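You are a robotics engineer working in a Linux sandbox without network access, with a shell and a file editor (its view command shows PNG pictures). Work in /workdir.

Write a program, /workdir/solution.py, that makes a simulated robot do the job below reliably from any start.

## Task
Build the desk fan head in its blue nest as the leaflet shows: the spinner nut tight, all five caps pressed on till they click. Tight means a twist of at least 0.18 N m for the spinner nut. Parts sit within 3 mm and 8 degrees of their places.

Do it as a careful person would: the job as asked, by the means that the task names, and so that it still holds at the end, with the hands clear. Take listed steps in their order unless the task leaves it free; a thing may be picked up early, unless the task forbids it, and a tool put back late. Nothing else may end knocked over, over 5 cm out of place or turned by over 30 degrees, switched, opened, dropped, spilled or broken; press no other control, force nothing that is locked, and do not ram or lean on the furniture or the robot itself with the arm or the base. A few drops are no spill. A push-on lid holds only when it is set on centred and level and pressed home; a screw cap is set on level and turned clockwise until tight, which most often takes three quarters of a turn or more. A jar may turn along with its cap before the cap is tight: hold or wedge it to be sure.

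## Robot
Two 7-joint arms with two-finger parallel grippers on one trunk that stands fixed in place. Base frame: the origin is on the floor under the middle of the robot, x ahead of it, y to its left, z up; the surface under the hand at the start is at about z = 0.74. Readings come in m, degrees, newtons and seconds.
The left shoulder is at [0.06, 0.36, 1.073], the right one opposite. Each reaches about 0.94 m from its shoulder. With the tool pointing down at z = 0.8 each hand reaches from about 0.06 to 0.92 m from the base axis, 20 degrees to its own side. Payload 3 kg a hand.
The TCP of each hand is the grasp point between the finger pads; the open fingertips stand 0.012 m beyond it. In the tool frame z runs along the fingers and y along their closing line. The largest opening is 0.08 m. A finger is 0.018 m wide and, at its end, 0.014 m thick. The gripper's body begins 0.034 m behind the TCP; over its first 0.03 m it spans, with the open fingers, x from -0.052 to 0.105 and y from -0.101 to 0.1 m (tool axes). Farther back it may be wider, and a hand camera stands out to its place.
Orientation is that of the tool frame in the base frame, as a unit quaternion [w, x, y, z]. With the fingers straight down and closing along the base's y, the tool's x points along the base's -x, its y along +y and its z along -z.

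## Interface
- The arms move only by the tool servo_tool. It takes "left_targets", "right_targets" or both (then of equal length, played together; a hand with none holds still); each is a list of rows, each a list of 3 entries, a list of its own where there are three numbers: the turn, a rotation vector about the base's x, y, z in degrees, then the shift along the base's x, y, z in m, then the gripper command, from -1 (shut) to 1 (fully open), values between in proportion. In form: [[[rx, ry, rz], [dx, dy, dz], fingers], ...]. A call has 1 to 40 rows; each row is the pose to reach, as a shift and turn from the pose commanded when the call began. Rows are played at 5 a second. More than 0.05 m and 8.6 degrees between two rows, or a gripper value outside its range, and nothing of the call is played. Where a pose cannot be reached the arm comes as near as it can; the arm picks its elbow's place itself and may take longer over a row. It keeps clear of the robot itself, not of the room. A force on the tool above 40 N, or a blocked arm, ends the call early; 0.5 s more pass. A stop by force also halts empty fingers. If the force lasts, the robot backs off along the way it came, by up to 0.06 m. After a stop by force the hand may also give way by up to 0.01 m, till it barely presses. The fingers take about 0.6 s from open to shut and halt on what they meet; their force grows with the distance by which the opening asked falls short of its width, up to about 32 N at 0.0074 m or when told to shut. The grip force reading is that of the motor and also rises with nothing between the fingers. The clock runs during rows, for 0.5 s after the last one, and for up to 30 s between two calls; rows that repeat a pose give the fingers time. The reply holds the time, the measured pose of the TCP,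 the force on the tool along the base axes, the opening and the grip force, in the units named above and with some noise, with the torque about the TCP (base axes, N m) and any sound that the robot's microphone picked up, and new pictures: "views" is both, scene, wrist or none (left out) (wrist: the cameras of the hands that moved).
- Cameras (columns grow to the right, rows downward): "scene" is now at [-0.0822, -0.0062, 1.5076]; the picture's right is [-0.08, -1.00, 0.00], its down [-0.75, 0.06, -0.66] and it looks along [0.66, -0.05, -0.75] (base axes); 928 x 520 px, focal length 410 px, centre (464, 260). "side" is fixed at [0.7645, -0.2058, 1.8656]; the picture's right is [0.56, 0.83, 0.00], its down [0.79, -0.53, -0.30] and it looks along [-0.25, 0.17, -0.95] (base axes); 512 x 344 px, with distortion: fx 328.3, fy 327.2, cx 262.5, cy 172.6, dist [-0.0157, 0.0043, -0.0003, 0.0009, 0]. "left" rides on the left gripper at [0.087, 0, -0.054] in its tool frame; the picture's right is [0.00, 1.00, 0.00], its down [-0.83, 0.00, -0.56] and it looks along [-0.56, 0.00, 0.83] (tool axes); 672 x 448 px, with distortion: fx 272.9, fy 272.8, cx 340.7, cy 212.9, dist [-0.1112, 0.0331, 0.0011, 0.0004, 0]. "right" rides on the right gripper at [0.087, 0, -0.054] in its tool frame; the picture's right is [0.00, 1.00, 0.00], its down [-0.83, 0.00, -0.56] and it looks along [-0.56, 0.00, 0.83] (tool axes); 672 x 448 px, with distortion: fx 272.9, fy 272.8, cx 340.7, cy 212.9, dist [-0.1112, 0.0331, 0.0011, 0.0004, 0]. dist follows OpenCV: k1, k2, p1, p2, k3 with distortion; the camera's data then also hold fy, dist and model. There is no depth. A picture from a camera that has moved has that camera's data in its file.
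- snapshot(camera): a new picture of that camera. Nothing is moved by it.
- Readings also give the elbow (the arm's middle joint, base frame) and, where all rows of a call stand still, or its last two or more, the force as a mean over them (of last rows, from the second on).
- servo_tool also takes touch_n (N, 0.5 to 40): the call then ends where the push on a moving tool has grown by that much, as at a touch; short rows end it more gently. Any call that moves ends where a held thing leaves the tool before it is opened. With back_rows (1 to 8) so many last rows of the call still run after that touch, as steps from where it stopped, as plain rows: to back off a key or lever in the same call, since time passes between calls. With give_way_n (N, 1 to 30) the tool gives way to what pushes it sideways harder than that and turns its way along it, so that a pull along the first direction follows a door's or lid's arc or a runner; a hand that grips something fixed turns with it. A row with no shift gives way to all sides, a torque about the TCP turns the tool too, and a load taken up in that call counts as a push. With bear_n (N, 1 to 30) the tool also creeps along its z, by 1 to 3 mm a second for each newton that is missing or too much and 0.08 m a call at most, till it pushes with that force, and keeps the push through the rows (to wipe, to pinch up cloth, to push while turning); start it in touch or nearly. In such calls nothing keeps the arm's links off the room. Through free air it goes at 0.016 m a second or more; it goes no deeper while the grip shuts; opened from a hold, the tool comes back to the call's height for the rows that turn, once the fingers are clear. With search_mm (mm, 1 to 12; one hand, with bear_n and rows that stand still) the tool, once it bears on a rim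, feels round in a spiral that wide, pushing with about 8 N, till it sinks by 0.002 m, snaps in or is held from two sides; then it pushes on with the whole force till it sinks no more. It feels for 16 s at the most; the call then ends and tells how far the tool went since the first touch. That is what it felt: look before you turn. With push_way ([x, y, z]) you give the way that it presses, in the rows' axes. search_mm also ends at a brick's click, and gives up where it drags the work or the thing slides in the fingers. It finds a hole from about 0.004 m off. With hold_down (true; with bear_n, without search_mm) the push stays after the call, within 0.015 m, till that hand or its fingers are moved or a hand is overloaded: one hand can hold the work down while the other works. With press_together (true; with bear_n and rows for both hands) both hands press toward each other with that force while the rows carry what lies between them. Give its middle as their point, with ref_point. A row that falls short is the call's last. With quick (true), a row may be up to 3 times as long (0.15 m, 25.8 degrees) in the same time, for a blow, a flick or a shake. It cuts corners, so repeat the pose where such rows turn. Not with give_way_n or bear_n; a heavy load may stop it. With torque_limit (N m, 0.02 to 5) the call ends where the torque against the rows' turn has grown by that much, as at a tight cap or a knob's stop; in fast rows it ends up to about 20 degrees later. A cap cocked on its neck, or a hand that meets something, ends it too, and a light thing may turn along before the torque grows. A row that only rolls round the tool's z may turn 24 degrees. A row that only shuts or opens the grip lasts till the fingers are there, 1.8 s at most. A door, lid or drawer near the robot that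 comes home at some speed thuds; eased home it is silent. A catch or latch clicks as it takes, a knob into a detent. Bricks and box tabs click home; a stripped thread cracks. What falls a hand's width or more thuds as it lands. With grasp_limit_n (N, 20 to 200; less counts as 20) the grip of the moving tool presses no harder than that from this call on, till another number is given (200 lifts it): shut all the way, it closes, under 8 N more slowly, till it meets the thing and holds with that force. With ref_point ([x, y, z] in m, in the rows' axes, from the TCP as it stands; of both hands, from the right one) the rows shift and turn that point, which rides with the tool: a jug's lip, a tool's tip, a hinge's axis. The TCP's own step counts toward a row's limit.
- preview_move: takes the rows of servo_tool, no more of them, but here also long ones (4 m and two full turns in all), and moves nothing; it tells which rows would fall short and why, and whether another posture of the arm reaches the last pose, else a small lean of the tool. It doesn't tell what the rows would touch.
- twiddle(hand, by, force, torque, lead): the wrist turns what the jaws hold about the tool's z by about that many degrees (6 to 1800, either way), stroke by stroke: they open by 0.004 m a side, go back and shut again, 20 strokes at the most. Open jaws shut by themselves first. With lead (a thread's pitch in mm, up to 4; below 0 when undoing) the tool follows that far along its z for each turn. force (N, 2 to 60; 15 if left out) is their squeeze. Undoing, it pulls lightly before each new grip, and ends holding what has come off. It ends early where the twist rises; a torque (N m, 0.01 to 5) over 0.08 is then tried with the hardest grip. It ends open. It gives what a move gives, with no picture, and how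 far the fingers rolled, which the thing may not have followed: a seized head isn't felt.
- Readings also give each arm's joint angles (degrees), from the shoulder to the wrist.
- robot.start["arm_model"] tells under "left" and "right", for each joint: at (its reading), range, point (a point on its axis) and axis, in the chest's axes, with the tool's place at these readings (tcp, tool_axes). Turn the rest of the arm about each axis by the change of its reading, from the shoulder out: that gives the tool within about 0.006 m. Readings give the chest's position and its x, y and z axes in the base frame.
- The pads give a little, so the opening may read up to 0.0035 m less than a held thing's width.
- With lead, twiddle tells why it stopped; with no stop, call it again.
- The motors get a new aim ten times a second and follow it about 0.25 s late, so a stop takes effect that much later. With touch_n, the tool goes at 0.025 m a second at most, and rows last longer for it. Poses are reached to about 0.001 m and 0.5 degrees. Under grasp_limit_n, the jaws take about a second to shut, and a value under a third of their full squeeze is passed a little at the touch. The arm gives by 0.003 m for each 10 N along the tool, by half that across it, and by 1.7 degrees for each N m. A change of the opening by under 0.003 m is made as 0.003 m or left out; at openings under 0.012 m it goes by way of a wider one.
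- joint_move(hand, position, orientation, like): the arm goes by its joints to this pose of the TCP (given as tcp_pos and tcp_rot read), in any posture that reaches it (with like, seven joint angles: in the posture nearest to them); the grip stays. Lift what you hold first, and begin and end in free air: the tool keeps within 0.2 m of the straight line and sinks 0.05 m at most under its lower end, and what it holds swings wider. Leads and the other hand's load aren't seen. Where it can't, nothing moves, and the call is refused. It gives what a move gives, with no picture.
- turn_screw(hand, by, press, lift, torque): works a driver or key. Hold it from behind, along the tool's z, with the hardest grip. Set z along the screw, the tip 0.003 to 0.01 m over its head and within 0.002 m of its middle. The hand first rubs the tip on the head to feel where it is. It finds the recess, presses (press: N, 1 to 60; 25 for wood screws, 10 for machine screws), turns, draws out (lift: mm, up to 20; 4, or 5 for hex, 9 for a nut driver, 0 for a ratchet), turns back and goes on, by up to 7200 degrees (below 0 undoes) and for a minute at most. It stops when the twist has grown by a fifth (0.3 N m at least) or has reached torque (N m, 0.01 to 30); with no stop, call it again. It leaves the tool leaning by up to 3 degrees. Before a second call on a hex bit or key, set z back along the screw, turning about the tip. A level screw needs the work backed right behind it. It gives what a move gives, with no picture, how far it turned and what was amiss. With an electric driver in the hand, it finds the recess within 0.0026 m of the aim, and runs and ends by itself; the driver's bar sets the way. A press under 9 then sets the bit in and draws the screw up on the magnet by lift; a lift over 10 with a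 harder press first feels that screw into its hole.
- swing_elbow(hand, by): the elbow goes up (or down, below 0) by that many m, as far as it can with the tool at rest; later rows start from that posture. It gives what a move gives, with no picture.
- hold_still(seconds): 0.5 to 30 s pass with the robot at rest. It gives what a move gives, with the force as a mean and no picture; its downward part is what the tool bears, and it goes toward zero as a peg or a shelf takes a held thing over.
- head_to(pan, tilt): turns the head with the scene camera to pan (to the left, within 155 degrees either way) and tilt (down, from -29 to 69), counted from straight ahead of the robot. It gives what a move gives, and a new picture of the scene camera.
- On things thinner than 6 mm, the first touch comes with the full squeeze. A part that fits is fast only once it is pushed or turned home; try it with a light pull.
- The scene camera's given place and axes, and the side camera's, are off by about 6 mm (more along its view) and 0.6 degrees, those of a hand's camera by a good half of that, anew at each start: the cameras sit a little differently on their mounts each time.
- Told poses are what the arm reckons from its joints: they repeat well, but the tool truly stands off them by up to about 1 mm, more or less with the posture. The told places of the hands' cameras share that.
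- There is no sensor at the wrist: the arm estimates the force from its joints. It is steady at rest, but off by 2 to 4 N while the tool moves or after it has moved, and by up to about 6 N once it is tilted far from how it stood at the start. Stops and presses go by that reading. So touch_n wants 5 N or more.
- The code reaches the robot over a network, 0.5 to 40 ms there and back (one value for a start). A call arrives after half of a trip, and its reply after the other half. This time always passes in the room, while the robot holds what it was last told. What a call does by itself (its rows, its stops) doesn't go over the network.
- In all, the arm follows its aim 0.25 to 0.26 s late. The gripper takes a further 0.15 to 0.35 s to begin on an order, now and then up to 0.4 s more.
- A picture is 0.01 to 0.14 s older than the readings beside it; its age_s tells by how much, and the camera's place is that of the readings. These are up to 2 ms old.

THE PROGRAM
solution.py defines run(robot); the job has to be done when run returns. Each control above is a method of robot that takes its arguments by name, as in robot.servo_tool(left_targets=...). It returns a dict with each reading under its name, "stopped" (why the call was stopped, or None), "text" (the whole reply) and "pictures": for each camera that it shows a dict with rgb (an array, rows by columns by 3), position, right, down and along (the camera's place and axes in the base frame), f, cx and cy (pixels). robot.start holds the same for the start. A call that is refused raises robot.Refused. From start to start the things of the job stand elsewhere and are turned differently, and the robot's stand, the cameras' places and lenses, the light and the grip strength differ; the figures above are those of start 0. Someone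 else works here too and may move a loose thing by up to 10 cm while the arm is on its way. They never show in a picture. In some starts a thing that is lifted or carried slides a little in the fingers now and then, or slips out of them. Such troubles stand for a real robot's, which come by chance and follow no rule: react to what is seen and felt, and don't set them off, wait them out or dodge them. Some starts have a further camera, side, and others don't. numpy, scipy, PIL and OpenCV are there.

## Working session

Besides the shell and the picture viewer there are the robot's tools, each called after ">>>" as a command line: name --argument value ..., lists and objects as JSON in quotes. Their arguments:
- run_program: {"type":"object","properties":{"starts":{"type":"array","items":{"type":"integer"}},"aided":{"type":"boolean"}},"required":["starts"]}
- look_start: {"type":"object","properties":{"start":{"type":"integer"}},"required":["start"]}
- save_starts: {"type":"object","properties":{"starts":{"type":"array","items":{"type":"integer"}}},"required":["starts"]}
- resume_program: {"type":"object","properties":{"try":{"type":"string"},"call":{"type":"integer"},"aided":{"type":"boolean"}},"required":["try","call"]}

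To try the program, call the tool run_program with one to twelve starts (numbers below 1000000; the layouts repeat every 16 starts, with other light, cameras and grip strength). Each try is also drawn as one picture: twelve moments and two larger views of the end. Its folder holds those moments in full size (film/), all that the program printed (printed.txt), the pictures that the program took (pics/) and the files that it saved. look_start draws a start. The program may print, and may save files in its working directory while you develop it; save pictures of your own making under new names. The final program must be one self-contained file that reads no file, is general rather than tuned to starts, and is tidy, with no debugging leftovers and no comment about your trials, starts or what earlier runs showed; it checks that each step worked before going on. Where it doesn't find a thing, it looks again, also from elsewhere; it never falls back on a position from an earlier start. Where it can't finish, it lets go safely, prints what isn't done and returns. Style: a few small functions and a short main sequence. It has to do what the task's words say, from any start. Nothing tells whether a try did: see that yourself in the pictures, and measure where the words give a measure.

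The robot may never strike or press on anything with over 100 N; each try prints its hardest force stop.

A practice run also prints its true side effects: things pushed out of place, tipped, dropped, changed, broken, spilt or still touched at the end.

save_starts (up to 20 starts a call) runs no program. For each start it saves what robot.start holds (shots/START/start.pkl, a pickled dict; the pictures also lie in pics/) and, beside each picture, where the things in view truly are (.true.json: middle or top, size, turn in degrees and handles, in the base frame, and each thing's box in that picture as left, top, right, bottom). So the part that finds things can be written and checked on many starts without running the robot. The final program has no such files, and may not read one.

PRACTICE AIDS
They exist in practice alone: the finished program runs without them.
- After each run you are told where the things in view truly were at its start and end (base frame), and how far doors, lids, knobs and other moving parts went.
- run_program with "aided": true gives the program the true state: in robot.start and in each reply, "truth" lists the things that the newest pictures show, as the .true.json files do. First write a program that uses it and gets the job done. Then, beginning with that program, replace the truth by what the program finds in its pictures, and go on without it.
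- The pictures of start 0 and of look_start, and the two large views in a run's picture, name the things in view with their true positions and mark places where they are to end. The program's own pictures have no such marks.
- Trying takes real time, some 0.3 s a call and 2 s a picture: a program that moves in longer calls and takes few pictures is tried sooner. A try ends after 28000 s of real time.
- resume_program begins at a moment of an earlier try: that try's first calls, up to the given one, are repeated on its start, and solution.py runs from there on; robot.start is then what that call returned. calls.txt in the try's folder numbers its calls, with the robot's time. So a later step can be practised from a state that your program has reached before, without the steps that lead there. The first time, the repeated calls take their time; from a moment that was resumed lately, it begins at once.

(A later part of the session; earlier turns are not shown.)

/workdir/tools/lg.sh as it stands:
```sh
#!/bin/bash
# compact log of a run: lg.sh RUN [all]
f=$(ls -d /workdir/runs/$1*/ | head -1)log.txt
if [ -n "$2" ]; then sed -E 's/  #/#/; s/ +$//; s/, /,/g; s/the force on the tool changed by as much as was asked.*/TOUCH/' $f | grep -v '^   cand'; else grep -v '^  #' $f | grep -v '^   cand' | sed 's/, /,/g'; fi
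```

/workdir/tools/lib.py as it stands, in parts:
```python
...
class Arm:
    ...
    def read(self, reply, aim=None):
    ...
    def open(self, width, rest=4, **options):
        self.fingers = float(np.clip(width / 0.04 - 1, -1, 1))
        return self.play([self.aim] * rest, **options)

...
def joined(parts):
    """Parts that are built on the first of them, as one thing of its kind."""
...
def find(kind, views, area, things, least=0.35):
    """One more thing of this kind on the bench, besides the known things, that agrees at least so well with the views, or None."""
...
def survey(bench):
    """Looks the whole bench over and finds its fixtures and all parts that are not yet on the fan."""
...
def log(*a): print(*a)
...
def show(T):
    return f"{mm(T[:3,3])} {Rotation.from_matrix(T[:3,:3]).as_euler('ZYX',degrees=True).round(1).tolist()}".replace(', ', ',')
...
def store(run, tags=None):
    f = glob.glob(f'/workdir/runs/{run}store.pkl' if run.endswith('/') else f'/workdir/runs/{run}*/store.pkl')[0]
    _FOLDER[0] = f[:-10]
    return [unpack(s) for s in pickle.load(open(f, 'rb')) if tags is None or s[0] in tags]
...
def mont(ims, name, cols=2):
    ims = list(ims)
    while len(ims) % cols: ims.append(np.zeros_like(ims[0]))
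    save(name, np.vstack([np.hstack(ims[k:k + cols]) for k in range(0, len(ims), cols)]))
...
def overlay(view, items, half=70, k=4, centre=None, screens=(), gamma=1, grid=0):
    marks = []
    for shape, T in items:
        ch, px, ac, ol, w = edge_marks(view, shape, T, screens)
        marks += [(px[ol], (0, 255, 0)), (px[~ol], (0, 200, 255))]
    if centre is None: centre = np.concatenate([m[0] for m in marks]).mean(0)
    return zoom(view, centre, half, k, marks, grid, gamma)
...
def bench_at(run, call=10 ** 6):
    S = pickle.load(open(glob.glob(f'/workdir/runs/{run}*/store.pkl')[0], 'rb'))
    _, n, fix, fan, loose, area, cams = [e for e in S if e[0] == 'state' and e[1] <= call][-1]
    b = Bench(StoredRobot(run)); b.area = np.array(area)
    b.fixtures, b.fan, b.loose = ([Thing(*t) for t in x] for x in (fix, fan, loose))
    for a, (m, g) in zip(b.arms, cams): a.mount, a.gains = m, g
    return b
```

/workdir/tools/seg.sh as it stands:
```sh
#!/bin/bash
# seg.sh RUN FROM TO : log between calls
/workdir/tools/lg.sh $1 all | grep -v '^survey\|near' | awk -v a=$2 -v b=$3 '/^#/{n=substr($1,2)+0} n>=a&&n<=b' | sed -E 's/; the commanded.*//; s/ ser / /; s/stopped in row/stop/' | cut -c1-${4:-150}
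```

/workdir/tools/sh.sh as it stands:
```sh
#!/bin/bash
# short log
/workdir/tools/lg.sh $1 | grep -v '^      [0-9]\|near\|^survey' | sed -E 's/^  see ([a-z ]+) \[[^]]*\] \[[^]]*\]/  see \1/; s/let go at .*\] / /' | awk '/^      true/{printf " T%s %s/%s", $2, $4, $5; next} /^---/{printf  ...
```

```bash
cd /workdir && cat > tools/s10.py <<'E'
import re,sys,numpy as np
for r in sys.argv[1:]:
    L=open(f'runs/{r}/log.txt').read().split('\n'); last=None; out=[]; pend=None
    for l in L:
        m=re.search(r'cand blade (\[.*?\]) (\[.*?\])',l)
        if m:
            p=np.array(eval(m[1]))
            if pend is not None: out.append((pend,int(np.linalg.norm(p-last)))); pend=None
            last=p
        m=re.match(r'T (\(.*\)) ([\d.]+) FAIL',l)
        if m: pend=(eval(m[1]),float(m[2]))
    print(r,[(w,d) for (v,w),d in out if w<10])
E
python3 tools/s10.py 053_start64 053_start70 054_start64 054_start66 054_start68 054_start70; for x in "045_start53 594" "051_start63 131" "052_start66 392" "052_start69 807" "052_start73 354" "060_start87 337" "060_start84 534"; do set -- $x; echo "== $x"; python3 - $1 $2 <<'E'
import sys,re
T=open(f'/workdir/runs/{sys.argv[1]}/log.txt').read()
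i=T.index(f'#{sys.argv[2]} ')
print([x for x in re.findall(r'see blade .* (\[.*?\] \[.*?\])\n',T[:i])][-1])
for s in (re.findall(r'^survey.*',T[:i],re.M)[-1],re.findall(r'^survey.*',T[i:],re.M)[0]):
    print([p for k,p in eval(s[7:]) if k=='blade' and p[2]<800])
E
done
```

```text
053_start64 [(0.0, 26)]
053_start70 [(0.0, 33), (8.7, 4), (8.7, 3)]
054_start64 [(0.0, 9), (0.0, 6), (4.0, 10), (0.0, 7), (4.7, 18), (0.0, 5), (0.0, 5), (0.0, 6), (0.0, 5), (0.0, 4)]
054_start66 [(0.6, 4), (0.0, 7), (0.0, 4), (0.8, 6), (0.0, 4), (0.0, 5), (0.0, 6), (0.0, 4), (0.0, 4), (0.0, 5), (0.0, 5), (0.0, 4), (0.0, 7)]
054_start68 [(0.0, 3), (0.0, 6), (0.0, 5), (7.6, 3), (0.0, 6), (0.0, 2), (0.0, 6), (0.0, 4), (0.0, 6), (0.0, 3), (0.0, 2), (0.0, 5), (0.0, 2), (0.0, 5), (0.0, 2), (0.0, 4), (0.0, 5), (0.0, 2), (0.0, 3), (0.0, 2), (0.0, 7), (3.4, 27), (0.0, 8), (0.0, 6), (0.0, 6), (0.0, 9), (0.0, 5), (0.0, 6)]
054_start70 [(0.0, 34), (0.0, 5), (9.3, 14), (0.0, 5), (0.0, 5), (4.3, 15), (0.0, 4)]
== 045_start53 594
[705.8,-321.7,749.0] [99.6,16.8,-44.0]
[[705, -322, 748], [544, 41, 749], [790, 377, 750], [708, 49, 749], [597, 65, 761], [710, 351, 750]]
[[669, -276, 749], [544, 41, 749]]
== 051_start63 131
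[546.4,292.7,750.3] [30.1,17.4,-44.0]
[[672, -1, 749], [565, 74, 751], [547, 292, 749], [417, -41, 748], [464, 342, 748], [411, 103, 746]]
[[565, 74, 749], [673, -1, 750], [544, 291, 749], [464, 342, 748], [417, -41, 748], [411, 103, 745]]
== 052_start66 392
[643.5,142.5,750.5] [70.7,16.6,-45.0]
[[645, 241, 746], [553, -309, 750], [640, 142, 748]]
[[645, 241, 746], [650, 168, 750], [554, -309, 750]]
== 052_start69 807
[551.2,31.5,749.5] [-122.5,17.1,-44.1]
[[552, 32, 750]]
[]
== 052_start73 354
[809.9,114.6,749.7] [-127.9,17.4,-44.3]
[[585, 185, 748], [474, -29, 749], [542, 533, 750], [812, 116, 749], [461, 249, 750], [498, 316, 763]]
[[585, 185, 747], [808, 72, 753], [460, 249, 749]]
== 060_start87 337
[504.9,-479.8,749.7] [31.2,16.9,-44.2]
[[483, 437, 749], [514, 320, 750], [793, -57, 750], [581, 121, 751], [447, 165, 763], [414, 11, 746]]
[[532, -449, 754], [484, 438, 749], [793, -57, 750], [514, 320, 750]]
== 060_start84 534
[591.3,324.3,750.0] [63.1,17.2,-44.0]
[[518, 328, 746], [461, 467, 749], [661, 382, 749], [734, 355, 749], [464, 104, 754], [462, -68, 749]]
[[464, 103, 753], [462, -68, 749]]
```

```bash
cd /workdir && grep -n 'thud' runs/060_start84/log.txt | cut -c1-200; tools/seg.sh 060_start84 537 552 160; ls runs/060_start84/pics | grep -E '^5(3|4)' 
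```

```text
693:  #559 ser l t992 p[300.3, 599.9, 1049.7] F[-0.1, 1.3, 0.6] w79.5  heard: thud, thud
#537 l t946 p[591.6,331.9,990.3] F[0.1,1.2,-0.8] w12.0
#538 joi l t953 p[516.0,368.4,1020.0] F[0.8,1.4,0.2] w12.0
#540 joi l t955 p[535.4,108.6,1019.7] F[-0.5,0.7,0.8] w12.0
#542 joi l t957 p[783.2,93.0,1020.2] F[-0.5,0.8,0.2] w12.0
#544 joi l t960 p[785.2,402.8,1019.5] F[-0.6,0.8,0.6] w12.0
#546 joi l t965 p[300.5,600.0,1049.6] F[0.2,0.1,1.0] w12.0
#547 joi r t969 p[497.6,-551.5,1020.6] F[-0.8,0.0,0.2] w16.3
#549 joi r t971 p[508.1,-346.0,1020.3] F[0.4,-0.9,1.2] w16.3
#551 joi r t973 p[527.7,-130.0,1020.2] F[-0.2,-0.9,1.0] w16.3
538_left.json
538_left.png
541_left.json
541_left.png
543_left.json
543_left.png
```

View /workdir/runs/060_start84/pics/541_left.png

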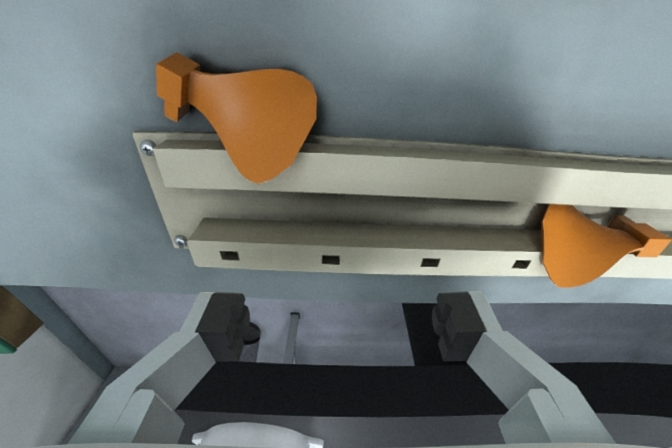

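```bash
cd /workdir/tools && sed -n '/^# ---- lib/,$p' lib.py | head -80; tail -60 lib.py | cut -c1-220
```

```text
_FOLDER = [None]
import functools, re
@functools.cache
def shot_files(folder):
    calls = [int(m) for m in re.findall(r'^  #(\d+) (?:\w+ [lr] |\w+ REF)', open(folder + '/log.txt').read(), re.M)]
    total = re.findall(r'calls (\d+) t', open(folder + '/log.txt').read())
    shots = sorted(set(range(1, (int(total[-1]) if total else max(calls)) + 1)) - set(calls))
    files = sorted((f for f in glob.glob(folder + '/pics/*.png') if '/000_' not in f), key=lambda f: int(f.split('/')[-1].split('_')[0]))
    return dict(zip(shots[::-1], files[::-1]))
def finger_screen(v): return finger_shape(v.width), v.tool
def unpack(t):
    if isinstance(t, dict) and t.get('_view') == 2:
        v = LazyView.__new__(LazyView); v.__dict__.update(t); v.folder = _FOLDER[0]; v.screens = [finger_screen(v)]; return v
    if isinstance(t, dict) and '_view' in t:
        v = View.__new__(View); v.__dict__.update(t); v.rgb = t['rgb'].astype(np.float32); v.centre = np.where(np.abs(v.centre - [340.7, 212.9]) < 0.01, v.centre - 0.5, v.centre); v.screens = [finger_screen(v)]; return v
    if isinstance(t, (list, tuple)): return [unpack(x) for x in t]
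    return t
def store(run, tags=None):
    f = glob.glob(f'/workdir/runs/{run}store.pkl' if run.endswith('/') else f'/workdir/runs/{run}*/store.pkl')[0]
    _FOLDER[0] = f[:-10]
    return [unpack(s) for s in pickle.load(open(f, 'rb')) if tags is None or s[0] in tags]
def save(name, im): cv2.imwrite('/workdir/tmp/' + name, np.ascontiguousarray(np.clip(im, 0, 255).astype(np.uint8)[..., ::-1]))
def mont(ims, name, cols=2):
    ims = list(ims)
    while len(ims) % cols: ims.append(np.zeros_like(ims[0]))
    save(name, np.vstack([np.hstack(ims[k:k + cols]) for k in range(0, len(ims), cols)]))
def zoom(view, centre, half, k, marks=(), grid=0, gamma=1):
    hx, hy = (half, half) if np.isscalar(half) else half
    x0, y0 = int(centre[0] - hx), int(centre[1] - hy)
    M = np.array([[k, 0, -k * x0 + (k - 1) / 2], [0, k, -k * y0 + (k - 1) / 2]], float)
    im = np.clip(cv2.warpAffine(view.rgb, M, (int(2 * hx * k), int(2 * hy * k)), flags=cv2.INTER_CUBIC), 0, 255)
    im = (255 * (im / 255) ** gamma).astype(np.uint8)
    for uv, col in marks:
        for p in np.reshape(uv, (-1, 2)) @ M[:, :2].T + M[:, 2]:
            if np.all(np.abs(p) < 1e4): cv2.circle(im, (int(p[0] * 16), int(p[1] * 16)), 12, col, -1, cv2.LINE_AA, 4)
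    if grid:
        for x in range(-(-x0 // grid) * grid, int(x0 + 2 * hx), grid):
            X = int((x - x0 + .5) * k); cv2.line(im, (X, 0), (X, 8), (255, 0, 255)); cv2.putText(im, str(x), (X - 10, 20), 0, .35, (255, 0, 255))
        for y in range(-(-y0 // grid) * grid, int(y0 + 2 * hy), grid):
            Y = int((y - y0 + .5) * k); cv2.line(im, (0, Y), (8, Y), (255, 0, 255)); cv2.putText(im, str(y), (10, Y + 4), 0, .35, (255, 0, 255))
    return im
class FakeRobot:
    def __init__(self, s): self.start = pickle.load(open(f'/workdir/shots/{s}/start.pkl', 'rb'))
def overlay(view, items, half=70, k=4, centre=None, screens=(), gamma=1, grid=0):
    marks = []
    for shape, T in items:
        ch, px, ac, ol, w = edge_marks(view, shape, T, screens)
        marks += [(px[ol], (0, 255, 0)), (px[~ol], (0, 200, 255))]
    if centre is None: centre = np.concatenate([m[0] for m in marks]).mean(0)
    return zoom(view, centre, half, k, marks, grid, gamma)
class StoredRobot:
    def __init__(self, run):
        self.start = [e[1] for e in pickle.load(open(glob.glob(f'/workdir/runs/{run}*/store.pkl')[0], 'rb')) if e[0] == 'start'][-1]
def bench_at(run, call=10 ** 6):
    S = pickle.load(open(glob.glob(f'/workdir/runs/{run}*/store.pkl')[0], 'rb'))
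    _, n, fix, fan, loose, area, cams = [e for e in S if e[0] == 'state' and e[1] <= call][-1]
    b = Bench(StoredRobot(run)); b.area = np.array(area)
    b.fixtures, b.fan, b.loose = ([Thing(*t) for t in x] for x in (fix, fan, loose))
    for a, (m, g) in zip(b.arms, cams): a.mount, a.gains = m, g
    return b
```

```bash
cd /workdir/tools && cat > v1.py <<'E'
from lib import *
S=[s for s in store('060_start84',['survey']) if s[1][0].call>534]
vs=S[0][1][:4]
print([v.call for v in vs])
mont([v.rgb for v in vs],'a.png')
E
python3 v1.py
```

```text
[539, 541, 543, 545]
```

View /workdir/tmp/a.png

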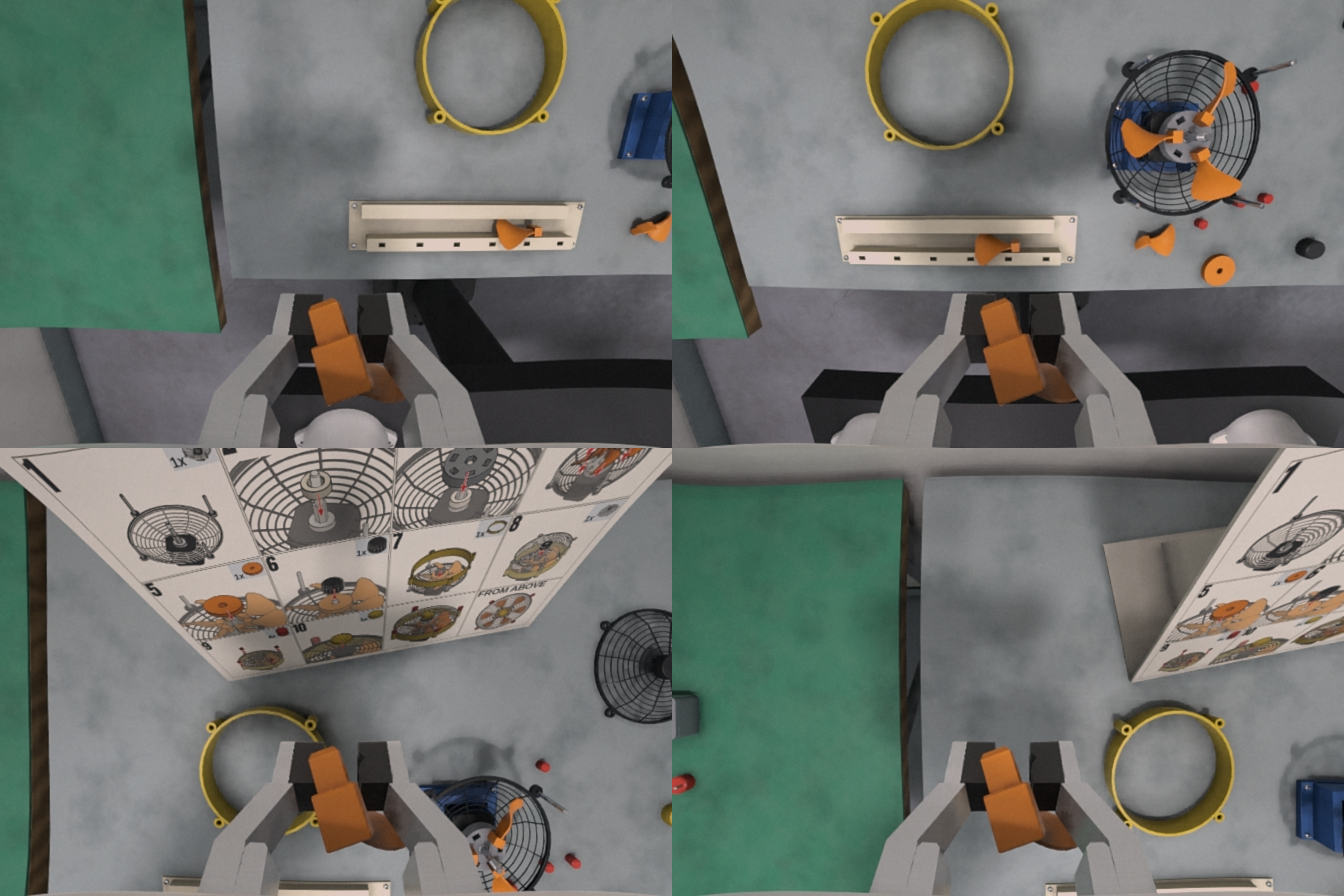

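```bash
cd /workdir && tools/sh.sh 060_start84 | sed -n '/^#883/,$p' | grep -v 'spot\|tracked' | cut -c1-200
```

```text
#883 |TAKE back left 0.1 any None lean 0.0
 see back 0.67 0.71 3 [604.9,-70.9,740.0] [-0.1,0.0,-0.0] | shut 7.4 [5.2,9.7]
 load back [0.1,0.5,-0.3] [0.2,0.0,-0.0] 0.58 w 7.4 tcp [-0.1,-0.7,107.5] [90.0,-0.2,180.0] |PUT lean -0.2 | short 2.0
 lies [625.0,405.2,731.9] [0.2,0.0,-0.0] 1.0 1.0
#984 |TAKE back left 0.2 setting nest lean -0.0
 see back 0.64 0.71 3 [624.8,405.4,731.8] [0.2,0.0,0.0] | shut 7.3 [5.2,9.7]
 load back [-0.0,0.5,-0.1] [0.2,-0.0,0.0] 0.68 w 7.3 tcp [0.2,-0.0,107.8] [75.2,0.0,-180.0]
 load back [0.0,-0.2,0.1] [-0.1,0.1,-0.1] 0.68 w 7.3 tcp [-0.0,-0.1,107.7] [75.3,-0.1,180.0]
 base nest [1.7,0.4,-0.0] [0.7,0.0,-0.0] 0.69 3 0.0 | sink 20.9 [-0.5,1.1]
 searched -0.4 [0.5,1.2]
 seated back [-0.5,0.1,0.1] [-0.8,0.1,0.1] 0.67
FAILED no blade can be taken
FAILED no blade can be taken
FAILED the left hand did not get where it was to go
FAILED no blade can be taken
FAILED no blade can be taken
#1147 |TAKE back left 0.0 any None lean -0.0
 see back 0.61 0.67 3 [605.3,-69.4,739.9] [0.1,0.0,-0.0] | shut 7.3 [5.2,9.7]
 load back [-0.9,-0.7,-0.1] [0.0,0.5,-0.2] 0.77 w 7.3 tcp [-0.1,0.2,107.9] [-135.1,0.7,-179.8] |PUT lean 0.7 | short 1.3
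 lies [624.5,406.1,732.1] [-0.1,0.2,-0.1] 1.0 1.0
#1231 |TAKE back left 0.4 setting nest lean -8.0
 see back 0.67 0.7 3 [625.1,405.4,731.9] [-0.1,0.0,-0.0] | shut 7.4 [5.2,9.7]
 load back [-0.1,0.6,-0.4] [-0.1,-0.1,-0.0] 0.75 w 7.4 tcp [0.2,-0.5,108.7] [120.0,-8.1,179.9]
 load back [0.2,0.2,-7.3] [-1.0,-0.2,0.2] 0.72 w 7.3 tcp [0.3,-0.4,115.9] [121.0,-8.0,-179.8]
 base nest [-0.0,0.4,-0.1] [-0.6,-0.0,0.0] 0.87 3 0.0 | sink 22.2 [-0.1,-0.1]
 searched 19.9 [-0.1,0.2]
FAILED the back does not go in |PUT lean -8.0 | short 0.5
 lies [639.2,420.8,731.8] [-3.1,0.1,-0.1] 1.0 1.0
#1339 |TAKE back left 0.1 setting nest lean -0.0
 see back 0.46 0.75 3 [639.1,420.5,730.6] [-2.7,0.0,-0.0] | shut 7.4 [5.2,9.7]
 load back [-0.2,0.7,1.1] [-0.5,-0.0,0.4] 0.75 w 7.4 tcp [-0.0,0.0,106.5] [-179.7,0.1,-180.0]
 load back [-0.6,0.9,-9.9] [-2.7,0.3,0.3] 0.64 w 7.2 tcp [0.0,-0.2,116.4] [-177.0,0.4,-179.6]
 base nest [0.2,-0.1,1.4] [-0.1,0.0,-0.0] 0.88 3 0.0 | sink 20.7 [-0.4,0.7]
 searched 18.2 [-2.0,1.9]
FAILED the back does not go in |PUT lean 0.4 | short 2.9
 lies [642.4,420.8,732.1] [-1.0,-0.0,0.0] 1.0 1.0
#1436 |TAKE back left 0.1 setting nest lean 0.0
 see back 0.62 0.7 3 [642.7,420.4,731.9] [-0.9,-0.0,-0.0] | shut 7.3 [5.2,9.7]
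 load back [-0.3,0.5,-0.5] [-0.1,0.1,0.1] 0.79 w 7.3 tcp [0.2,-0.3,107.8] [134.9,0.2,180.0]
 load back [0.2,-0.3,0.0] [-0.2,-0.1,-0.1] 0.71 w 7.3 tcp [0.2,-0.3,107.7] [135.1,0.1,180.0]
 base nest [0.2,0.1,-0.2] [-0.1,0.0,-0.0] 0.69 3 0.0 | sink 20.6 [0.4,0.0]
 searched 19.0 [1.3,0.8]
FAILED the back does not go in |PUT lean 0.1 | short 0.5
 lies [626.0,405.4,731.9] [0.8,-0.1,0.1] 1.0 1.0
#1557 |TAKE back left 0.0 setting nest lean 0.0
 see back 0.58 0.59 3 [625.2,405.8,731.9] [0.8,0.0,0.0] | shut 7.3 [5.2,9.7]
 load back [-0.5,-0.3,-0.2] [-0.0,0.2,0.0] 0.77 w 7.3 tcp [0.0,0.2,108.7] [-134.9,-7.9,-179.9]
 load back [0.0,0.0,0.0] [-0.0,-0.0,0.0] 0.73 w 7.3 tcp [0.1,0.2,108.7] [-134.9,-8.0,-179.9]
 base nest [-0.7,-0.2,-0.2] [0.3,-0.0,0.0] 0.76 3 0.0 | sink -1.0 [-0.3,-0.5]
 seated back [-1.3,-0.1,-0.5] [-0.3,0.7,-0.0] 0.6
FAILED no blade can be taken
FAILED no blade can be taken
#1641 |TAKE back left 0.1 any None lean 0.0
 see back 0.56 0.64 3 [605.8,-70.5,739.9] [-0.1,0.0,-0.0] | shut 7.3 [5.2,9.7]
 load back [-0.3,0.6,-0.2] [0.0,-0.0,0.1] 0.68 w 7.3 tcp [-0.0,0.0,107.9] [135.0,0.2,-179.9] |PUT lean 0.2 | short 1.3
 lies [625.3,420.6,731.9] [-0.0,-0.0,0.1] 1.0 1.0
#1702 |TAKE back left 0.0 setting nest lean -0.0
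 see back 0.64 0.67 3 [625.3,420.1,732.0] [-0.1,0.0,0.0] | shut 7.3 [5.2,9.7]
 load back [-0.4,0.8,-0.2] [0.0,0.3,0.2] 0.63 w 7.3 tcp [-0.0,-0.8,107.3] [105.2,0.2,179.8]
 load back [0.1,-0.1,-0.1] [-0.2,-0.0,-0.0] 0.64 w 7.3 tcp [-0.1,-0.7,107.3] [105.4,0.2,179.9]
 base nest [-1.3,0.2,-0.2] [-0.6,-0.0,-0.0] 0.76 3 0.0 | sink -0.5 [0.5,-0.4]
 seated back [0.3,-0.1,-0.4] [-0.0,0.2,0.3] 0.65
FAILED no blade can be taken
FAILED no blade can be taken
cpu 619 calls 1764 t 3298
```

```bash
cd /workdir && cat src/40_shapes.py src/50_fit.py
```

```text
# ---------------------------------------------------------------- shapes

class Shape:
    """A triangle mesh with marks along its edges; lines are further edges drawn on it, as (start, end, normal)."""

    def __init__(self, pieces, lines=(), colour=None, spacing=1.5 * MM):
        self.pieces, self.colour = pieces, colour
        self.triangles = np.concatenate([vertices[faces] for vertices, faces in pieces]) if pieces else np.zeros((0, 3, 3))
        edges = [edges_of(*piece) for piece in pieces] + [np.array([[a, b, n, n]], float) for a, b, n in lines]
        edges = np.concatenate(edges)
        drawn = np.arange(len(edges)) >= len(edges) - len(lines)
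        lengths = np.linalg.norm(edges[:, 1] - edges[:, 0], axis=1)
        counts = np.maximum(np.round(lengths / spacing), 1).astype(int)
        owner = np.repeat(np.arange(len(edges)), counts)
        share = (np.concatenate([np.arange(count) for count in counts]) + 0.5) / counts[owner]
        start, end, self.side_a, self.side_b = edges[owner].transpose(1, 0, 2)
        self.marks, self.tangents = start + (end - start) * share[:, None], unit(end - start)
        self.weights = np.minimum(lengths / counts / spacing, 1)[owner]
        self.sharp = ((self.side_a * self.side_b).sum(1) < 0.8) | drawn[owner]

    def round_about(self, point):
        """The same shape, with less weight on the marks far from a point."""
        shape = copy.copy(self)
        shape.weights = self.weights / (1 + (np.linalg.norm(self.marks - point, axis=1) / (60 * MM)) ** 2) ** 2
        return shape

    def scatter(self, spacing):
        """Points spread evenly over the surface."""
        first, second, third = self.triangles.transpose(1, 0, 2)
        total = np.cumsum(np.linalg.norm(np.cross(second - first, third - first), axis=1) / 2)
        index = np.arange(int(total[-1] / spacing ** 2 * 8))
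        owner = np.searchsorted(total, (index + 0.5) / len(index) * total[-1])
        depth, side = np.sqrt(index * 0.7548777 % 1)[:, None], (index * 0.5698403 % 1)[:, None]
        points = first[owner] * (1 - depth) + (second[owner] * (1 - side) + third[owner] * side) * depth
        cells = np.unique(np.floor(points / spacing), axis=0, return_inverse=True)[1].ravel()
        return np.stack([np.bincount(cells, axis) / np.bincount(cells) for axis in points.T], 1)

    def depths(self, eye, rays):
        """How many of their own lengths the rays run before they meet the shape."""
        corners = self.triangles - eye
        normals = np.cross(corners[:, 1] - corners[:, 0], corners[:, 2] - corners[:, 0])
        offsets = (normals * corners[:, 0]).sum(1)
        corners, normals, offsets = corners[offsets < 0], normals[offsets < 0], offsets[offsets < 0]
        nearness = rays @ (normals / offsets[:, None]).T
        for k in range(3):
            nearness *= rays @ np.cross(corners[:, k], corners[:, k - 1]).T >= 0
        return 1 / nearness.max(1, initial=1e-9)

    def hides(self, eye, points):
        return self.depths(eye, points - eye) < 0.998

    def visible(self, eye):
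        """The marks that show as edges from the eye, and which of them are on the outline."""
        facing_a, facing_b = (((eye - self.marks) * side).sum(1) > 0 for side in (self.side_a, self.side_b))
        outline = facing_a != facing_b
        chosen = np.flatnonzero(outline | (self.sharp & facing_a))
        lifted = self.marks[chosen] + unit(self.side_a + self.side_b)[chosen] * 0.1 * MM
        chosen = chosen[~self.hides(eye, lifted)]
        return chosen, outline[chosen]


def edges_of(vertices, faces):
    """Rows of start, end and the two faces' normals for all edges of a closed mesh that are not flat."""
    corners = vertices[faces]
    normals = np.cross(corners[:, 1] - corners[:, 0], corners[:, 2] - corners[:, 0])
    owners = {(face[k - 1], face[k]): i for i, face in enumerate(faces.tolist()) for k in range(3)}
    a, b, first, second = np.array([(a, b, i, owners[b, a]) for (a, b), i in owners.items() if a < b and (b, a) in owners]).T
    edges = np.stack([vertices[a], vertices[b], unit(normals[first]), unit(normals[second])], 1)
    return edges[(edges[:, 2] * edges[:, 3]).sum(1) < 1 - 1e-7]


def loft(rings, closed=False):
    """A solid through rings of points that run anticlockwise round the way from the first ring to the last."""
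    rings = np.asarray(rings, float)
    count, size = rings.shape[:2]
    index = np.arange(count * size).reshape(count, size)
    lower, upper = (index, np.roll(index, -1, 0)) if closed else (index[:-1], index[1:])
    faces = [np.stack([lower, np.roll(lower, -1, 1), np.roll(upper, -1, 1)], -1), np.stack([lower, np.roll(upper, -1, 1), upper], -1)]
    if not closed:
        strip = np.array([(k, k + 1, size - 1 - k) for k in range(size // 2 - (size % 2 == 0))]
                         + [(k + 1, size - 2 - k, size - 1 - k) for k in range(size // 2 - 1)])
        faces += [index[0][strip[:, ::-1]], index[-1][strip]]
    return rings.reshape(-1, 3), np.concatenate([part.reshape(-1, 3) for part in faces])


def circle(radius, height, count, centre=(0, 0), phase=0.0):
    angles = np.radians(phase + np.arange(count) * 360 / count)
    return np.c_[centre[0] + radius * np.cos(angles), centre[1] + radius * np.sin(angles), np.full(count, height)]


def lathe(profile, count=32, centre=(0, 0), hollow=False, phase=0.0):
    """A turned solid from (radius, height) pairs in mm, rising on the outside and, if hollow, falling on the inside."""
    return loft([circle(radius, height, count, centre, phase) * MM for radius, height in profile], hollow)


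def block(xs, ys, zs):
    """A box between these limits in mm."""
    (x0, x1), (y0, y1) = sorted(xs), sorted(ys)
    return loft(np.array([[(x0, y0, z), (x1, y0, z), (x1, y1, z), (x0, y1, z)] for z in sorted(zs)]) * MM)


def drawn_loop(corners, side=1):
    """Lines round a polygon on an upper (1) or lower (-1) face; its corners are given in mm."""
    corners = np.asarray(corners, float) * MM
    return [(a, b, (0, 0, side)) for a, b in zip(corners, np.roll(corners, -1, 0))]


# ---------------------------------------------------------------- fitting shapes to pictures

def edge_marks(view, shape, frame, screens=()):
    """The shape's visible marks in this view, with their pixels, outward directions and whether they are outline."""
    eye = view.camera[:3, 3]
    chosen, outline = shape.visible(carry(inverse(frame), eye))
    points = carry(frame, shape.marks[chosen])
    pixels = view.project(points)
    free = view.inside(pixels, 4)
    for screen, place in screens:
        free[free] = ~screen.hides(carry(inverse(place), eye), carry(inverse(place), points[free]))
    chosen, outline, points, pixels = chosen[free], outline[free], points[free], pixels[free]
    along = view.project(points + shape.tangents[chosen] @ frame[:3, :3].T * 0.1 * MM) - pixels
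    outward = view.project(points + (shape.side_a + shape.side_b)[chosen] @ frame[:3, :3].T * 0.1 * MM) - pixels
    across = unit(along)[:, ::-1] * [1, -1]
    across *= np.where((across * outward).sum(1, keepdims=True) < 0, -1, 1)
    scale = np.linalg.norm(along, axis=1) * np.linalg.norm(points - eye, axis=1) / (0.1 * MM * view.focal[0])
    return chosen, pixels, across, outline, shape.weights[chosen] * np.minimum(scale, 1)


def find_edges(view, pixels, across, reach, colour=None, outline=None):
    """How far along each direction the most likely edge lies, in pixels, and how clear it is (0 to 1)."""
    steps = np.arange(-reach - 2.5, reach + 2.6, 0.5)
    line = pixels[:, None] + across[:, None] * steps[:, None]
    sideways = across[:, None, ::-1] * [1, -1]
    colours = sum(sample(view.rgb, line + k * sideways) for k in (-1, 0, 1)) / 3
    slope = np.linalg.norm(colours[:, 3:] - colours[:, :-3], axis=2)
    slope = (slope[:, 1:] + slope[:, :-1]) / 2
    before, middle, after = slope[:, 1:-3], slope[:, 2:-2], slope[:, 3:-1]
    offsets = steps[4:-4] + 0.25 * (after - before) / np.maximum(2 * middle - before - after, 1e-6)
    clear = np.where((middle >= before) & (middle > after), np.clip((middle - 5) / 20, 0, 1) * (1 + middle / 150), 0)
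    if colour:
        own = colour(colours)
        clear *= np.where(outline[:, None], 0.15 + 0.85 * np.clip(own[:, :-8] - own[:, 8:], 0, 1), 0.1 + 0.6 * own[:, :-8] * own[:, 8:])
    best = (clear * np.exp(-0.5 * (steps[4:-4] / (0.7 * reach)) ** 2)).argmax(1)
    rows = np.arange(len(best))
    return np.clip(offsets[rows, best], -reach - 1, reach + 1), np.minimum(clear[rows, best], 1)


def nudge(change):
    return pose(change[:3], Rotation.from_rotvec(change[3:]).as_matrix())


def fit(sightings, guess, freedom, reaches=(6, 4, 3, 2, 2), pivot=None):
    """Refines a pose until the shape's edges lie on those in the pictures.

    sightings are (view, shape, screens) triples; freedom tells how far the guess may be off along (mm) and about (degrees)
    its own axes or those of the pivot. Returns the pose and the share of the outline that the pictures confirm.
    """
    spread = np.maximum(np.r_[np.array(freedom[:3]) * MM, np.radians(freedom[3:])], 1e-7)
    pivot = guess if pivot is None else pivot
    change, agreement, local = np.zeros(6), 0.0, inverse(pivot) @ guess
    for reach in reaches:
        found = []
        for view, shape, screens in sightings:
            chosen, pixels, across, outline, weights = edge_marks(view, shape, pivot @ nudge(change) @ local, screens)
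            if len(chosen):
                offsets, clear = find_edges(view, pixels, across, reach, shape.colour, outline)
                found.append((view, shape.marks[chosen], pixels + across * offsets[:, None], across, weights, clear, outline))
        if not found:
            return guess, 0.0
        weights, clear, outline = (np.concatenate([entry[k] for entry in found]) for k in (4, 5, 6))

        def misses(trial):
            frame = pivot @ nudge(trial) @ local
            return np.concatenate([((view.project(carry(frame, marks)) - seen) * across).sum(1) for view, marks, seen, across, *_ in found])

        miss = misses(change)
        slopes = np.stack([(misses(change + step) - miss) / 1e-6 for step in np.eye(6) * 1e-6], 1)
        step = np.zeros(6)
        for tolerance in reach * np.array([1, 0.5, 0.3, 0.3]):
            trust = weights * clear / (1 + ((miss + slopes @ step) / tolerance) ** 2) ** 2 / (0.5 * reach) ** 2
            step = -np.linalg.solve(slopes.T @ (slopes * trust[:, None]) + np.diag(spread ** -2),
                                    slopes.T @ (trust * miss) + change / spread ** 2)
        change += step
        counted = weights * np.where(outline, 1, 0.3)
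        agreement = (counted * (np.abs(miss + slopes @ step) < 0.9) * (clear > 0.2)).sum() / max(counted.sum(), 1e-9)
    return pivot @ nudge(change) @ local, agreement


def best_fit(sightings, guesses, freedom, **options):
    """fit from one guess after another until one agrees well; a later guess has to do clearly better than an earlier one."""
    best = guesses[0], -1.0
    for guess in guesses:
        frame, agreement = fit(sightings, guess, freedom, **options)
        best = (frame, agreement) if agreement > best[1] + 0.07 else best
        if agreement > 0.62:
            break
    return best


def locate(views, shape, guesses, freedom, screens=(), **options):
    """best_fit for one shape in views of the hands' cameras."""
    return best_fit([(view, shape, [*view.screens, *screens]) for view in views], guesses, freedom, **options)
```

```bash
cd /workdir/tools && cat > v1.py <<'E'
from lib import *
b=bench_at('060_start81',1444); J=joined(b.fan)
S=[s for s in store('060_start81',['see','put','load']) if s[1]=='back' and s[2][0].call>1526]
ims=[]
for s in S[:4]:
    print(s[0],[v.call for v in s[2]],show(s[3]))
    for v in (s[2]*2)[:1]+s[2][-1:]: ims.append(overlay(v,[(J.shape,s[3])],(336,224),1,(336,224),v.screens))
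mont(ims,'a.png')
E
python3 v1.py; grep -E 'back|guard|ring' ../runs/060_start81/printed.txt | tail -5
```

```text
see [1534, 1537, 1539] [754.8,-169.8,738.9] [1.3,-0.0,-0.0]
load [1547] [755.0,-170.6,849.2] [0.5,-0.1,-0.1]
put [1557, 1560, 1562] [747.2,-545.1,730.8] [0.8,-0.0,0.0]
see [1625, 1628, 1630] [752.0,-548.5,735.5] [4.1,-0.0,0.0]
the back is not to be seen
the back is not to be seen
the back is not to be seen
the back is not to be seen
not done: back, spacer, hub, blade, blade, blade, blade, blade, blade, disc, nut, ring, guard, stud cap, stud cap, stud cap, stud cap, centre cap
```

View /workdir/tmp/a.png

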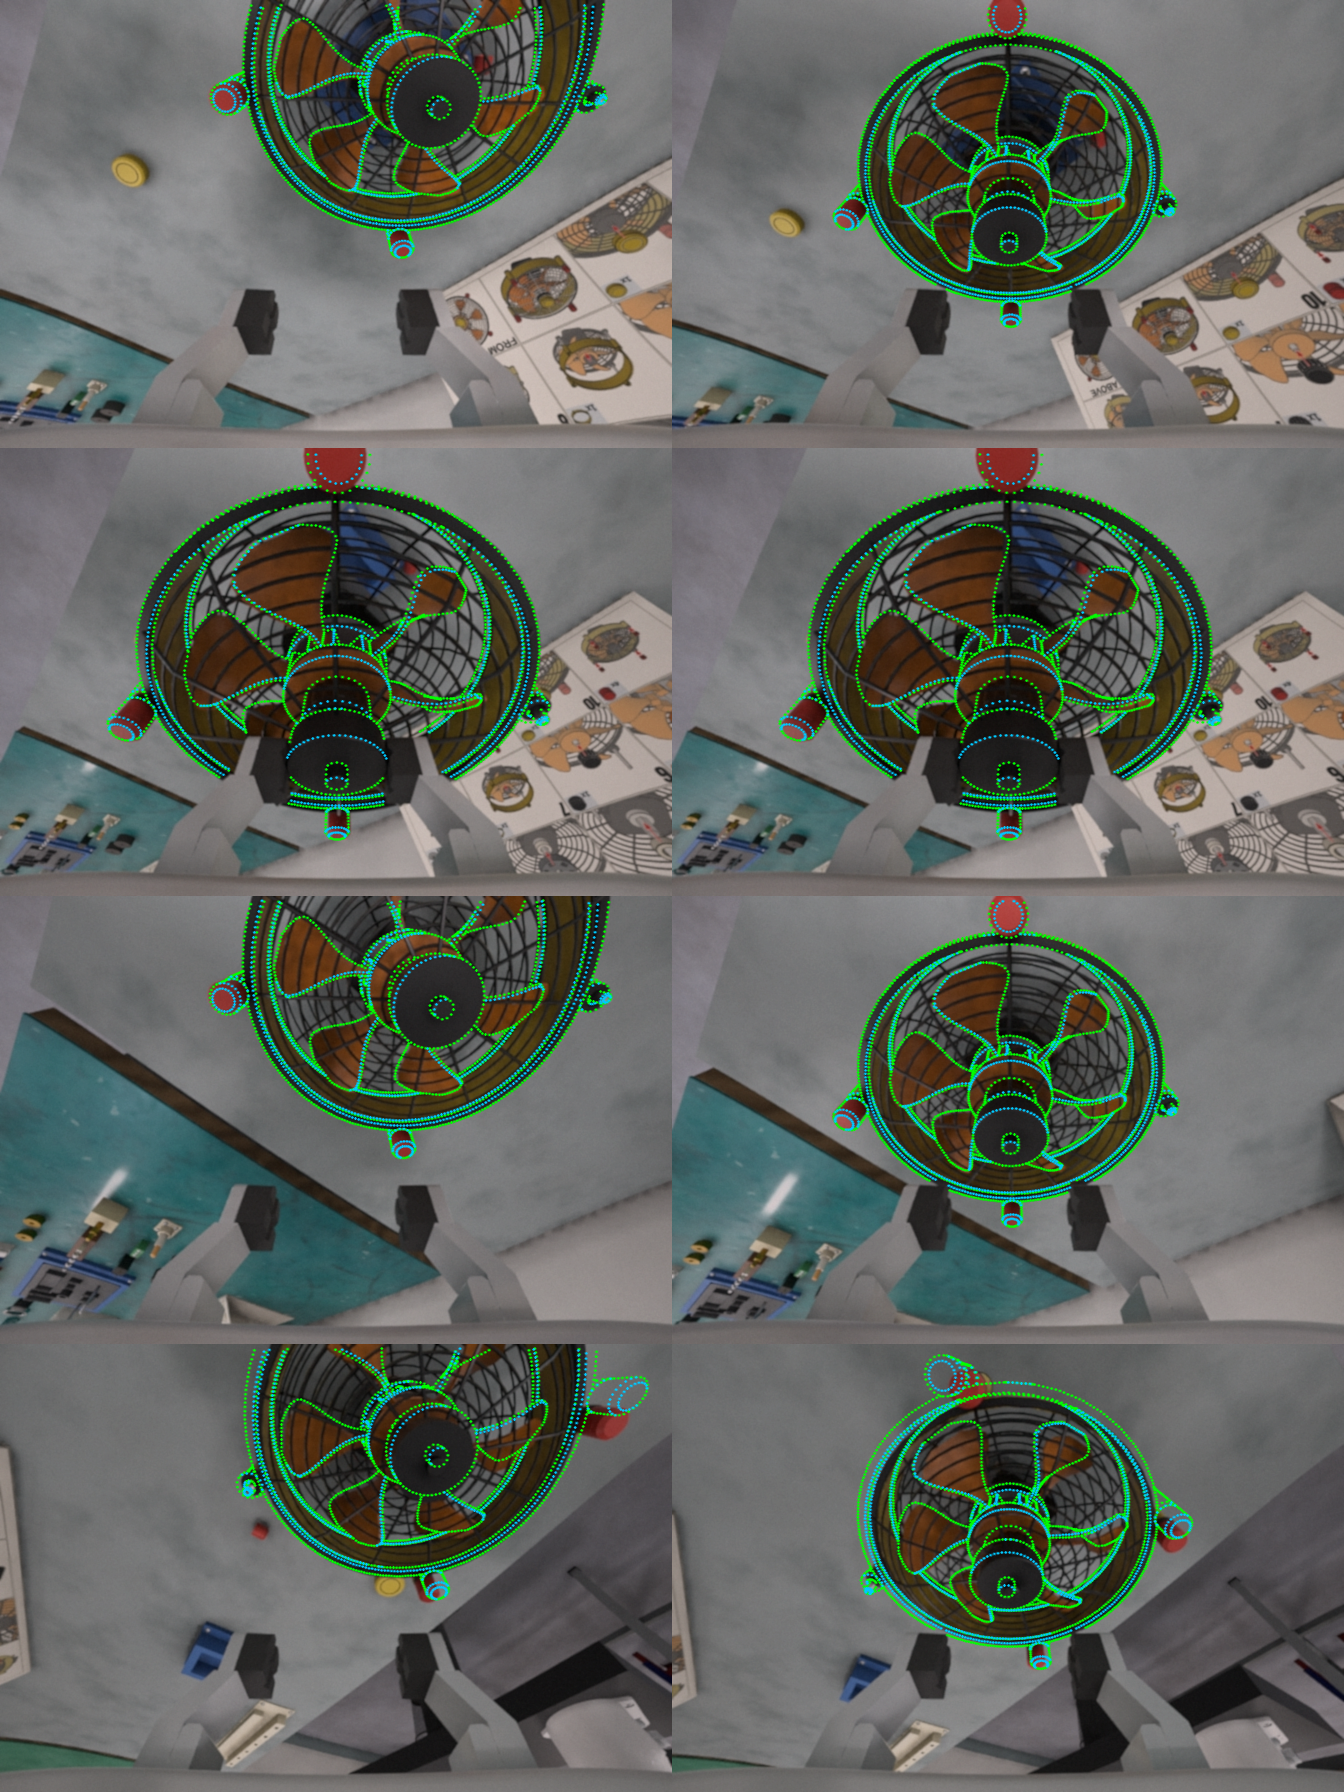

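```bash
cd /workdir && cat > tools/s11.py <<'E'
import re,glob,sys
for pre in sys.argv[1:]:
  for f in sorted(glob.glob(f'runs/{pre}*/log.txt')):
    T=open(f).read().split('--- call ')
    for seg in T[1:]:
        i=seg.find('has slipped')
        if i<0: continue
        s=seg[:i]; j=s.rfind('  shut ')
        calls=re.findall(r'#(\d+) (\w+) . t(\d+) p(\[.*?\]) F(\[.*?\]) w([\d.]+) (.*)',s)
        k=max(n for n,c in enumerate(calls) if 'grasp_limit' in c[6]) if 'grasp_limit' in s else 0
        z0=eval(calls[k][3])[2]
        print(f.split('/')[1],re.search(r'TAKE (.*?) \[',seg)[1],'#',calls[-1][0],[(c[1][0],round(eval(c[3])[2]-z0),c[5]) for c in calls[k:]][:9])
E
python3 tools/s11.py 02 03 04 05 06
```

```text
031_start23 blade left 0.3 <lambda> rack # 619 [('s', 0, '31.6'), ('s', 15, '31.6'), ('s', 192, '31.6'), ('j', 191, '31.6'), ('s', 131, '31.6'), ('s', 1, '31.6'), ('s', 11, '31.6'), ('s', 0, '31.6'), ('s', 10, '31.6')]
031_start23 blade left 11.0 any_grips None # 866 [('s', 0, '67.3'), ('s', -158, '16.0'), ('s', -59, '16.0'), ('j', 0, '16.0'), ('j', -60, '67.3'), ('s', -120, '67.3'), ('s', -249, '67.3'), ('s', -238, '67.3'), ('s', -249, '67.3')]
035_start19 spacer right 0.9 setting_grips back # 67 [('s', 0, '22.6'), ('s', 15, '22.6'), ('s', 236, '22.6'), ('j', 236, '22.6'), ('s', 176, '22.6'), ('s', 130, '22.6'), ('s', 140, '22.6'), ('s', 130, '9.6'), ('s', 140, '0.0')]
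035_start26 blade left 4.1 any_grips None # 757 [('s', 0, '55.5'), ('s', 5, '36.3'), ('s', 228, '0.0')]
035_start26 blade left 5.4 any_grips None # 799 [('s', 0, '49.2'), ('s', 9, '18.6'), ('s', 16, '0.0'), ('s', 228, '0.0')]
035_start26 blade left 5.1 any_grips None # 840 [('s', 0, '55.5'), ('s', 11, '54.9'), ('s', 123, '8.4')]
035_start27 stud cap left 5.2 any_grips None # 972 [('s', 0, '13.3'), ('s', 15, '13.3'), ('s', 15, '13.3'), ('s', 105, '0.0')]
035_start31 stud cap right 0.2 setting_grips guard # 893 [('s', 0, '12.8'), ('s', 15, '12.8'), ('s', 224, '0.0')]
035_start31 stud cap right 0.2 setting_grips guard # 936 [('s', 0, '12.8'), ('s', 14, '12.8'), ('s', 232, '12.8'), ('j', 234, '0.0')]
035_start31 stud cap right 0.3 setting_grips guard # 1012 [('s', 0, '12.5'), ('s', 15, '12.5'), ('s', 233, '0.0')]
043_start26 blade right 4.4 any_grips None # 58 [('s', 0, '41.4'), ('s', 15, '41.4'), ('s', 172, '41.4'), ('j', 173, '41.4'), ('s', 150, '0.0'), ('s', -2, '0.0')]
043_start26 blade left 4.5 any_grips None # 607 [('s', 0, '55.2'), ('s', 11, '54.6'), ('s', 231, '54.6'), ('j', 230, '5.7')]
044_start27 stud cap left 0.1 any_grips None # 216 [('s', 0, '13.3'), ('s', 15, '13.3'), ('s', 236, '13.3'), ('j', 235, '13.3'), ('j', 236, '13.3'), ('j', 236, '13.3'), ('j', 236, '0.0'), ('j', 236, '0.0'), ('j', 236, '0.0')]
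045_start48 blade right 2.7 any_grips None # 402 [('s', 0, '24.2'), ('s', 15, '24.2'), ('s', 233, '24.2'), ('j', 233, '24.2'), ('s', 190, '14.3'), ('s', 63, '0.0')]
045_start49 blade right 0.5 any_grips None # 983 [('s', 0, '12.0'), ('s', 15, '12.0'), ('s', 120, '0.0')]
045_start50 centre cap right 0.6 setting_grips guard # 1018 [('s', 0, '32.4'), ('s', 15, '32.4'), ('s', 196, '0.0')]
045_start53 blade right 2.6 any_grips None # 724 [('s', 0, '38.6'), ('s', 7, '25.8'), ('s', 14, '0.0')]
051_start56 centre cap right 1.2 setting_grips guard # 1074 [('s', 0, '32.9'), ('s', 15, '32.9'), ('s', 234, '32.9'), ('j', 243, '0.0')]
051_start58 spacer right 4.6 any_grips None # 59 [('s', 0, '22.9'), ('s', 15, '22.9'), ('s', 236, '22.9'), ('j', 239, '0.0')]
051_start58 ring left 0.0 setting_grips back # 959 [('s', 0, '3.4'), ('s', 15, '0.0')]
051_start59 blade right 2.5 root_grips hub # 535 [('s', 0, '11.5'), ('s', 14, '11.5'), ('s', 123, '0.0')]
052_start64 disc right 1.3 setting_grips back # 551 [('s', 0, '47.7'), ('s', 15, '47.7'), ('s', 65, '47.1'), ('s', 65, '47.1'), ('s', 235, '47.1'), ('j', 235, '47.1'), ('s', 175, '47.1'), ('s', 130, '47.1'), ('s', 142, '47.1')]
052_start65 back right 0.0 any_grips None # 57 [('s', 0, '7.7'), ('s', 14, '7.7'), ('s', 92, '0.0')]
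052_start69 spacer right 0.5 setting_grips back # 205 [('s', 0, '22.7'), ('s', 15, '22.7'), ('s', 237, '22.7'), ('j', 236, '0.0')]
052_start69 back right 0.3 setting_grips nest # 1168 [('s', 0, '7.3'), ('s', 16, '0.0')]
052_start70 stud cap right 0.6 setting_grips guard # 1018 [('s', 0, '13.3'), ('s', 15, '13.3'), ('s', 65, '13.3'), ('s', 65, '0.0')]
052_start72 hub right 0.7 setting_grips back # 100 [('s', 0, '51.8'), ('s', 15, '51.8'), ('s', 64, '51.8'), ('s', 65, '51.8'), ('s', 234, '51.8'), ('j', 237, '8.4')]
052_start72 back left 0.1 setting_grips nest # 1173 [('s', 0, '28.0'), ('s', 16, '28.0'), ('s', 91, '0.0')]
060_start79 blade right 1.0 root_grips hub # 300 [('s', 0, '11.5'), ('s', 15, '11.5'), ('s', 52, '11.5'), ('s', 52, '0.0')]
060_start79 blade left 4.3 any_grips None # 792 [('s', 0, '57.7'), ('s', 16, '57.7'), ('s', 67, '50.0'), ('s', 66, '0.0')]
060_start81 guard right 2.2 setting_grips back # 1136 [('s', 0, '35.0'), ('s', 16, '26.6'), ('s', 19, '0.0')]
060_start81 guard right 2.3 setting_grips back # 1178 [('s', 0, '35.0'), ('s', 15, '15.6')]
060_start81 stud cap right 0.6 setting_grips guard # 1261 [('s', 0, '13.3'), ('s', 15, '13.3'), ('s', 65, '13.3'), ('s', 65, '0.0')]
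060_start81 stud cap left 4.2 any_grips None # 1469 [('s', 0, '12.9'), ('s', 15, '12.9'), ('s', 135, '12.9'), ('s', 135, '12.9'), ('s', 232, '12.9'), ('j', 210, '0.0')]
```

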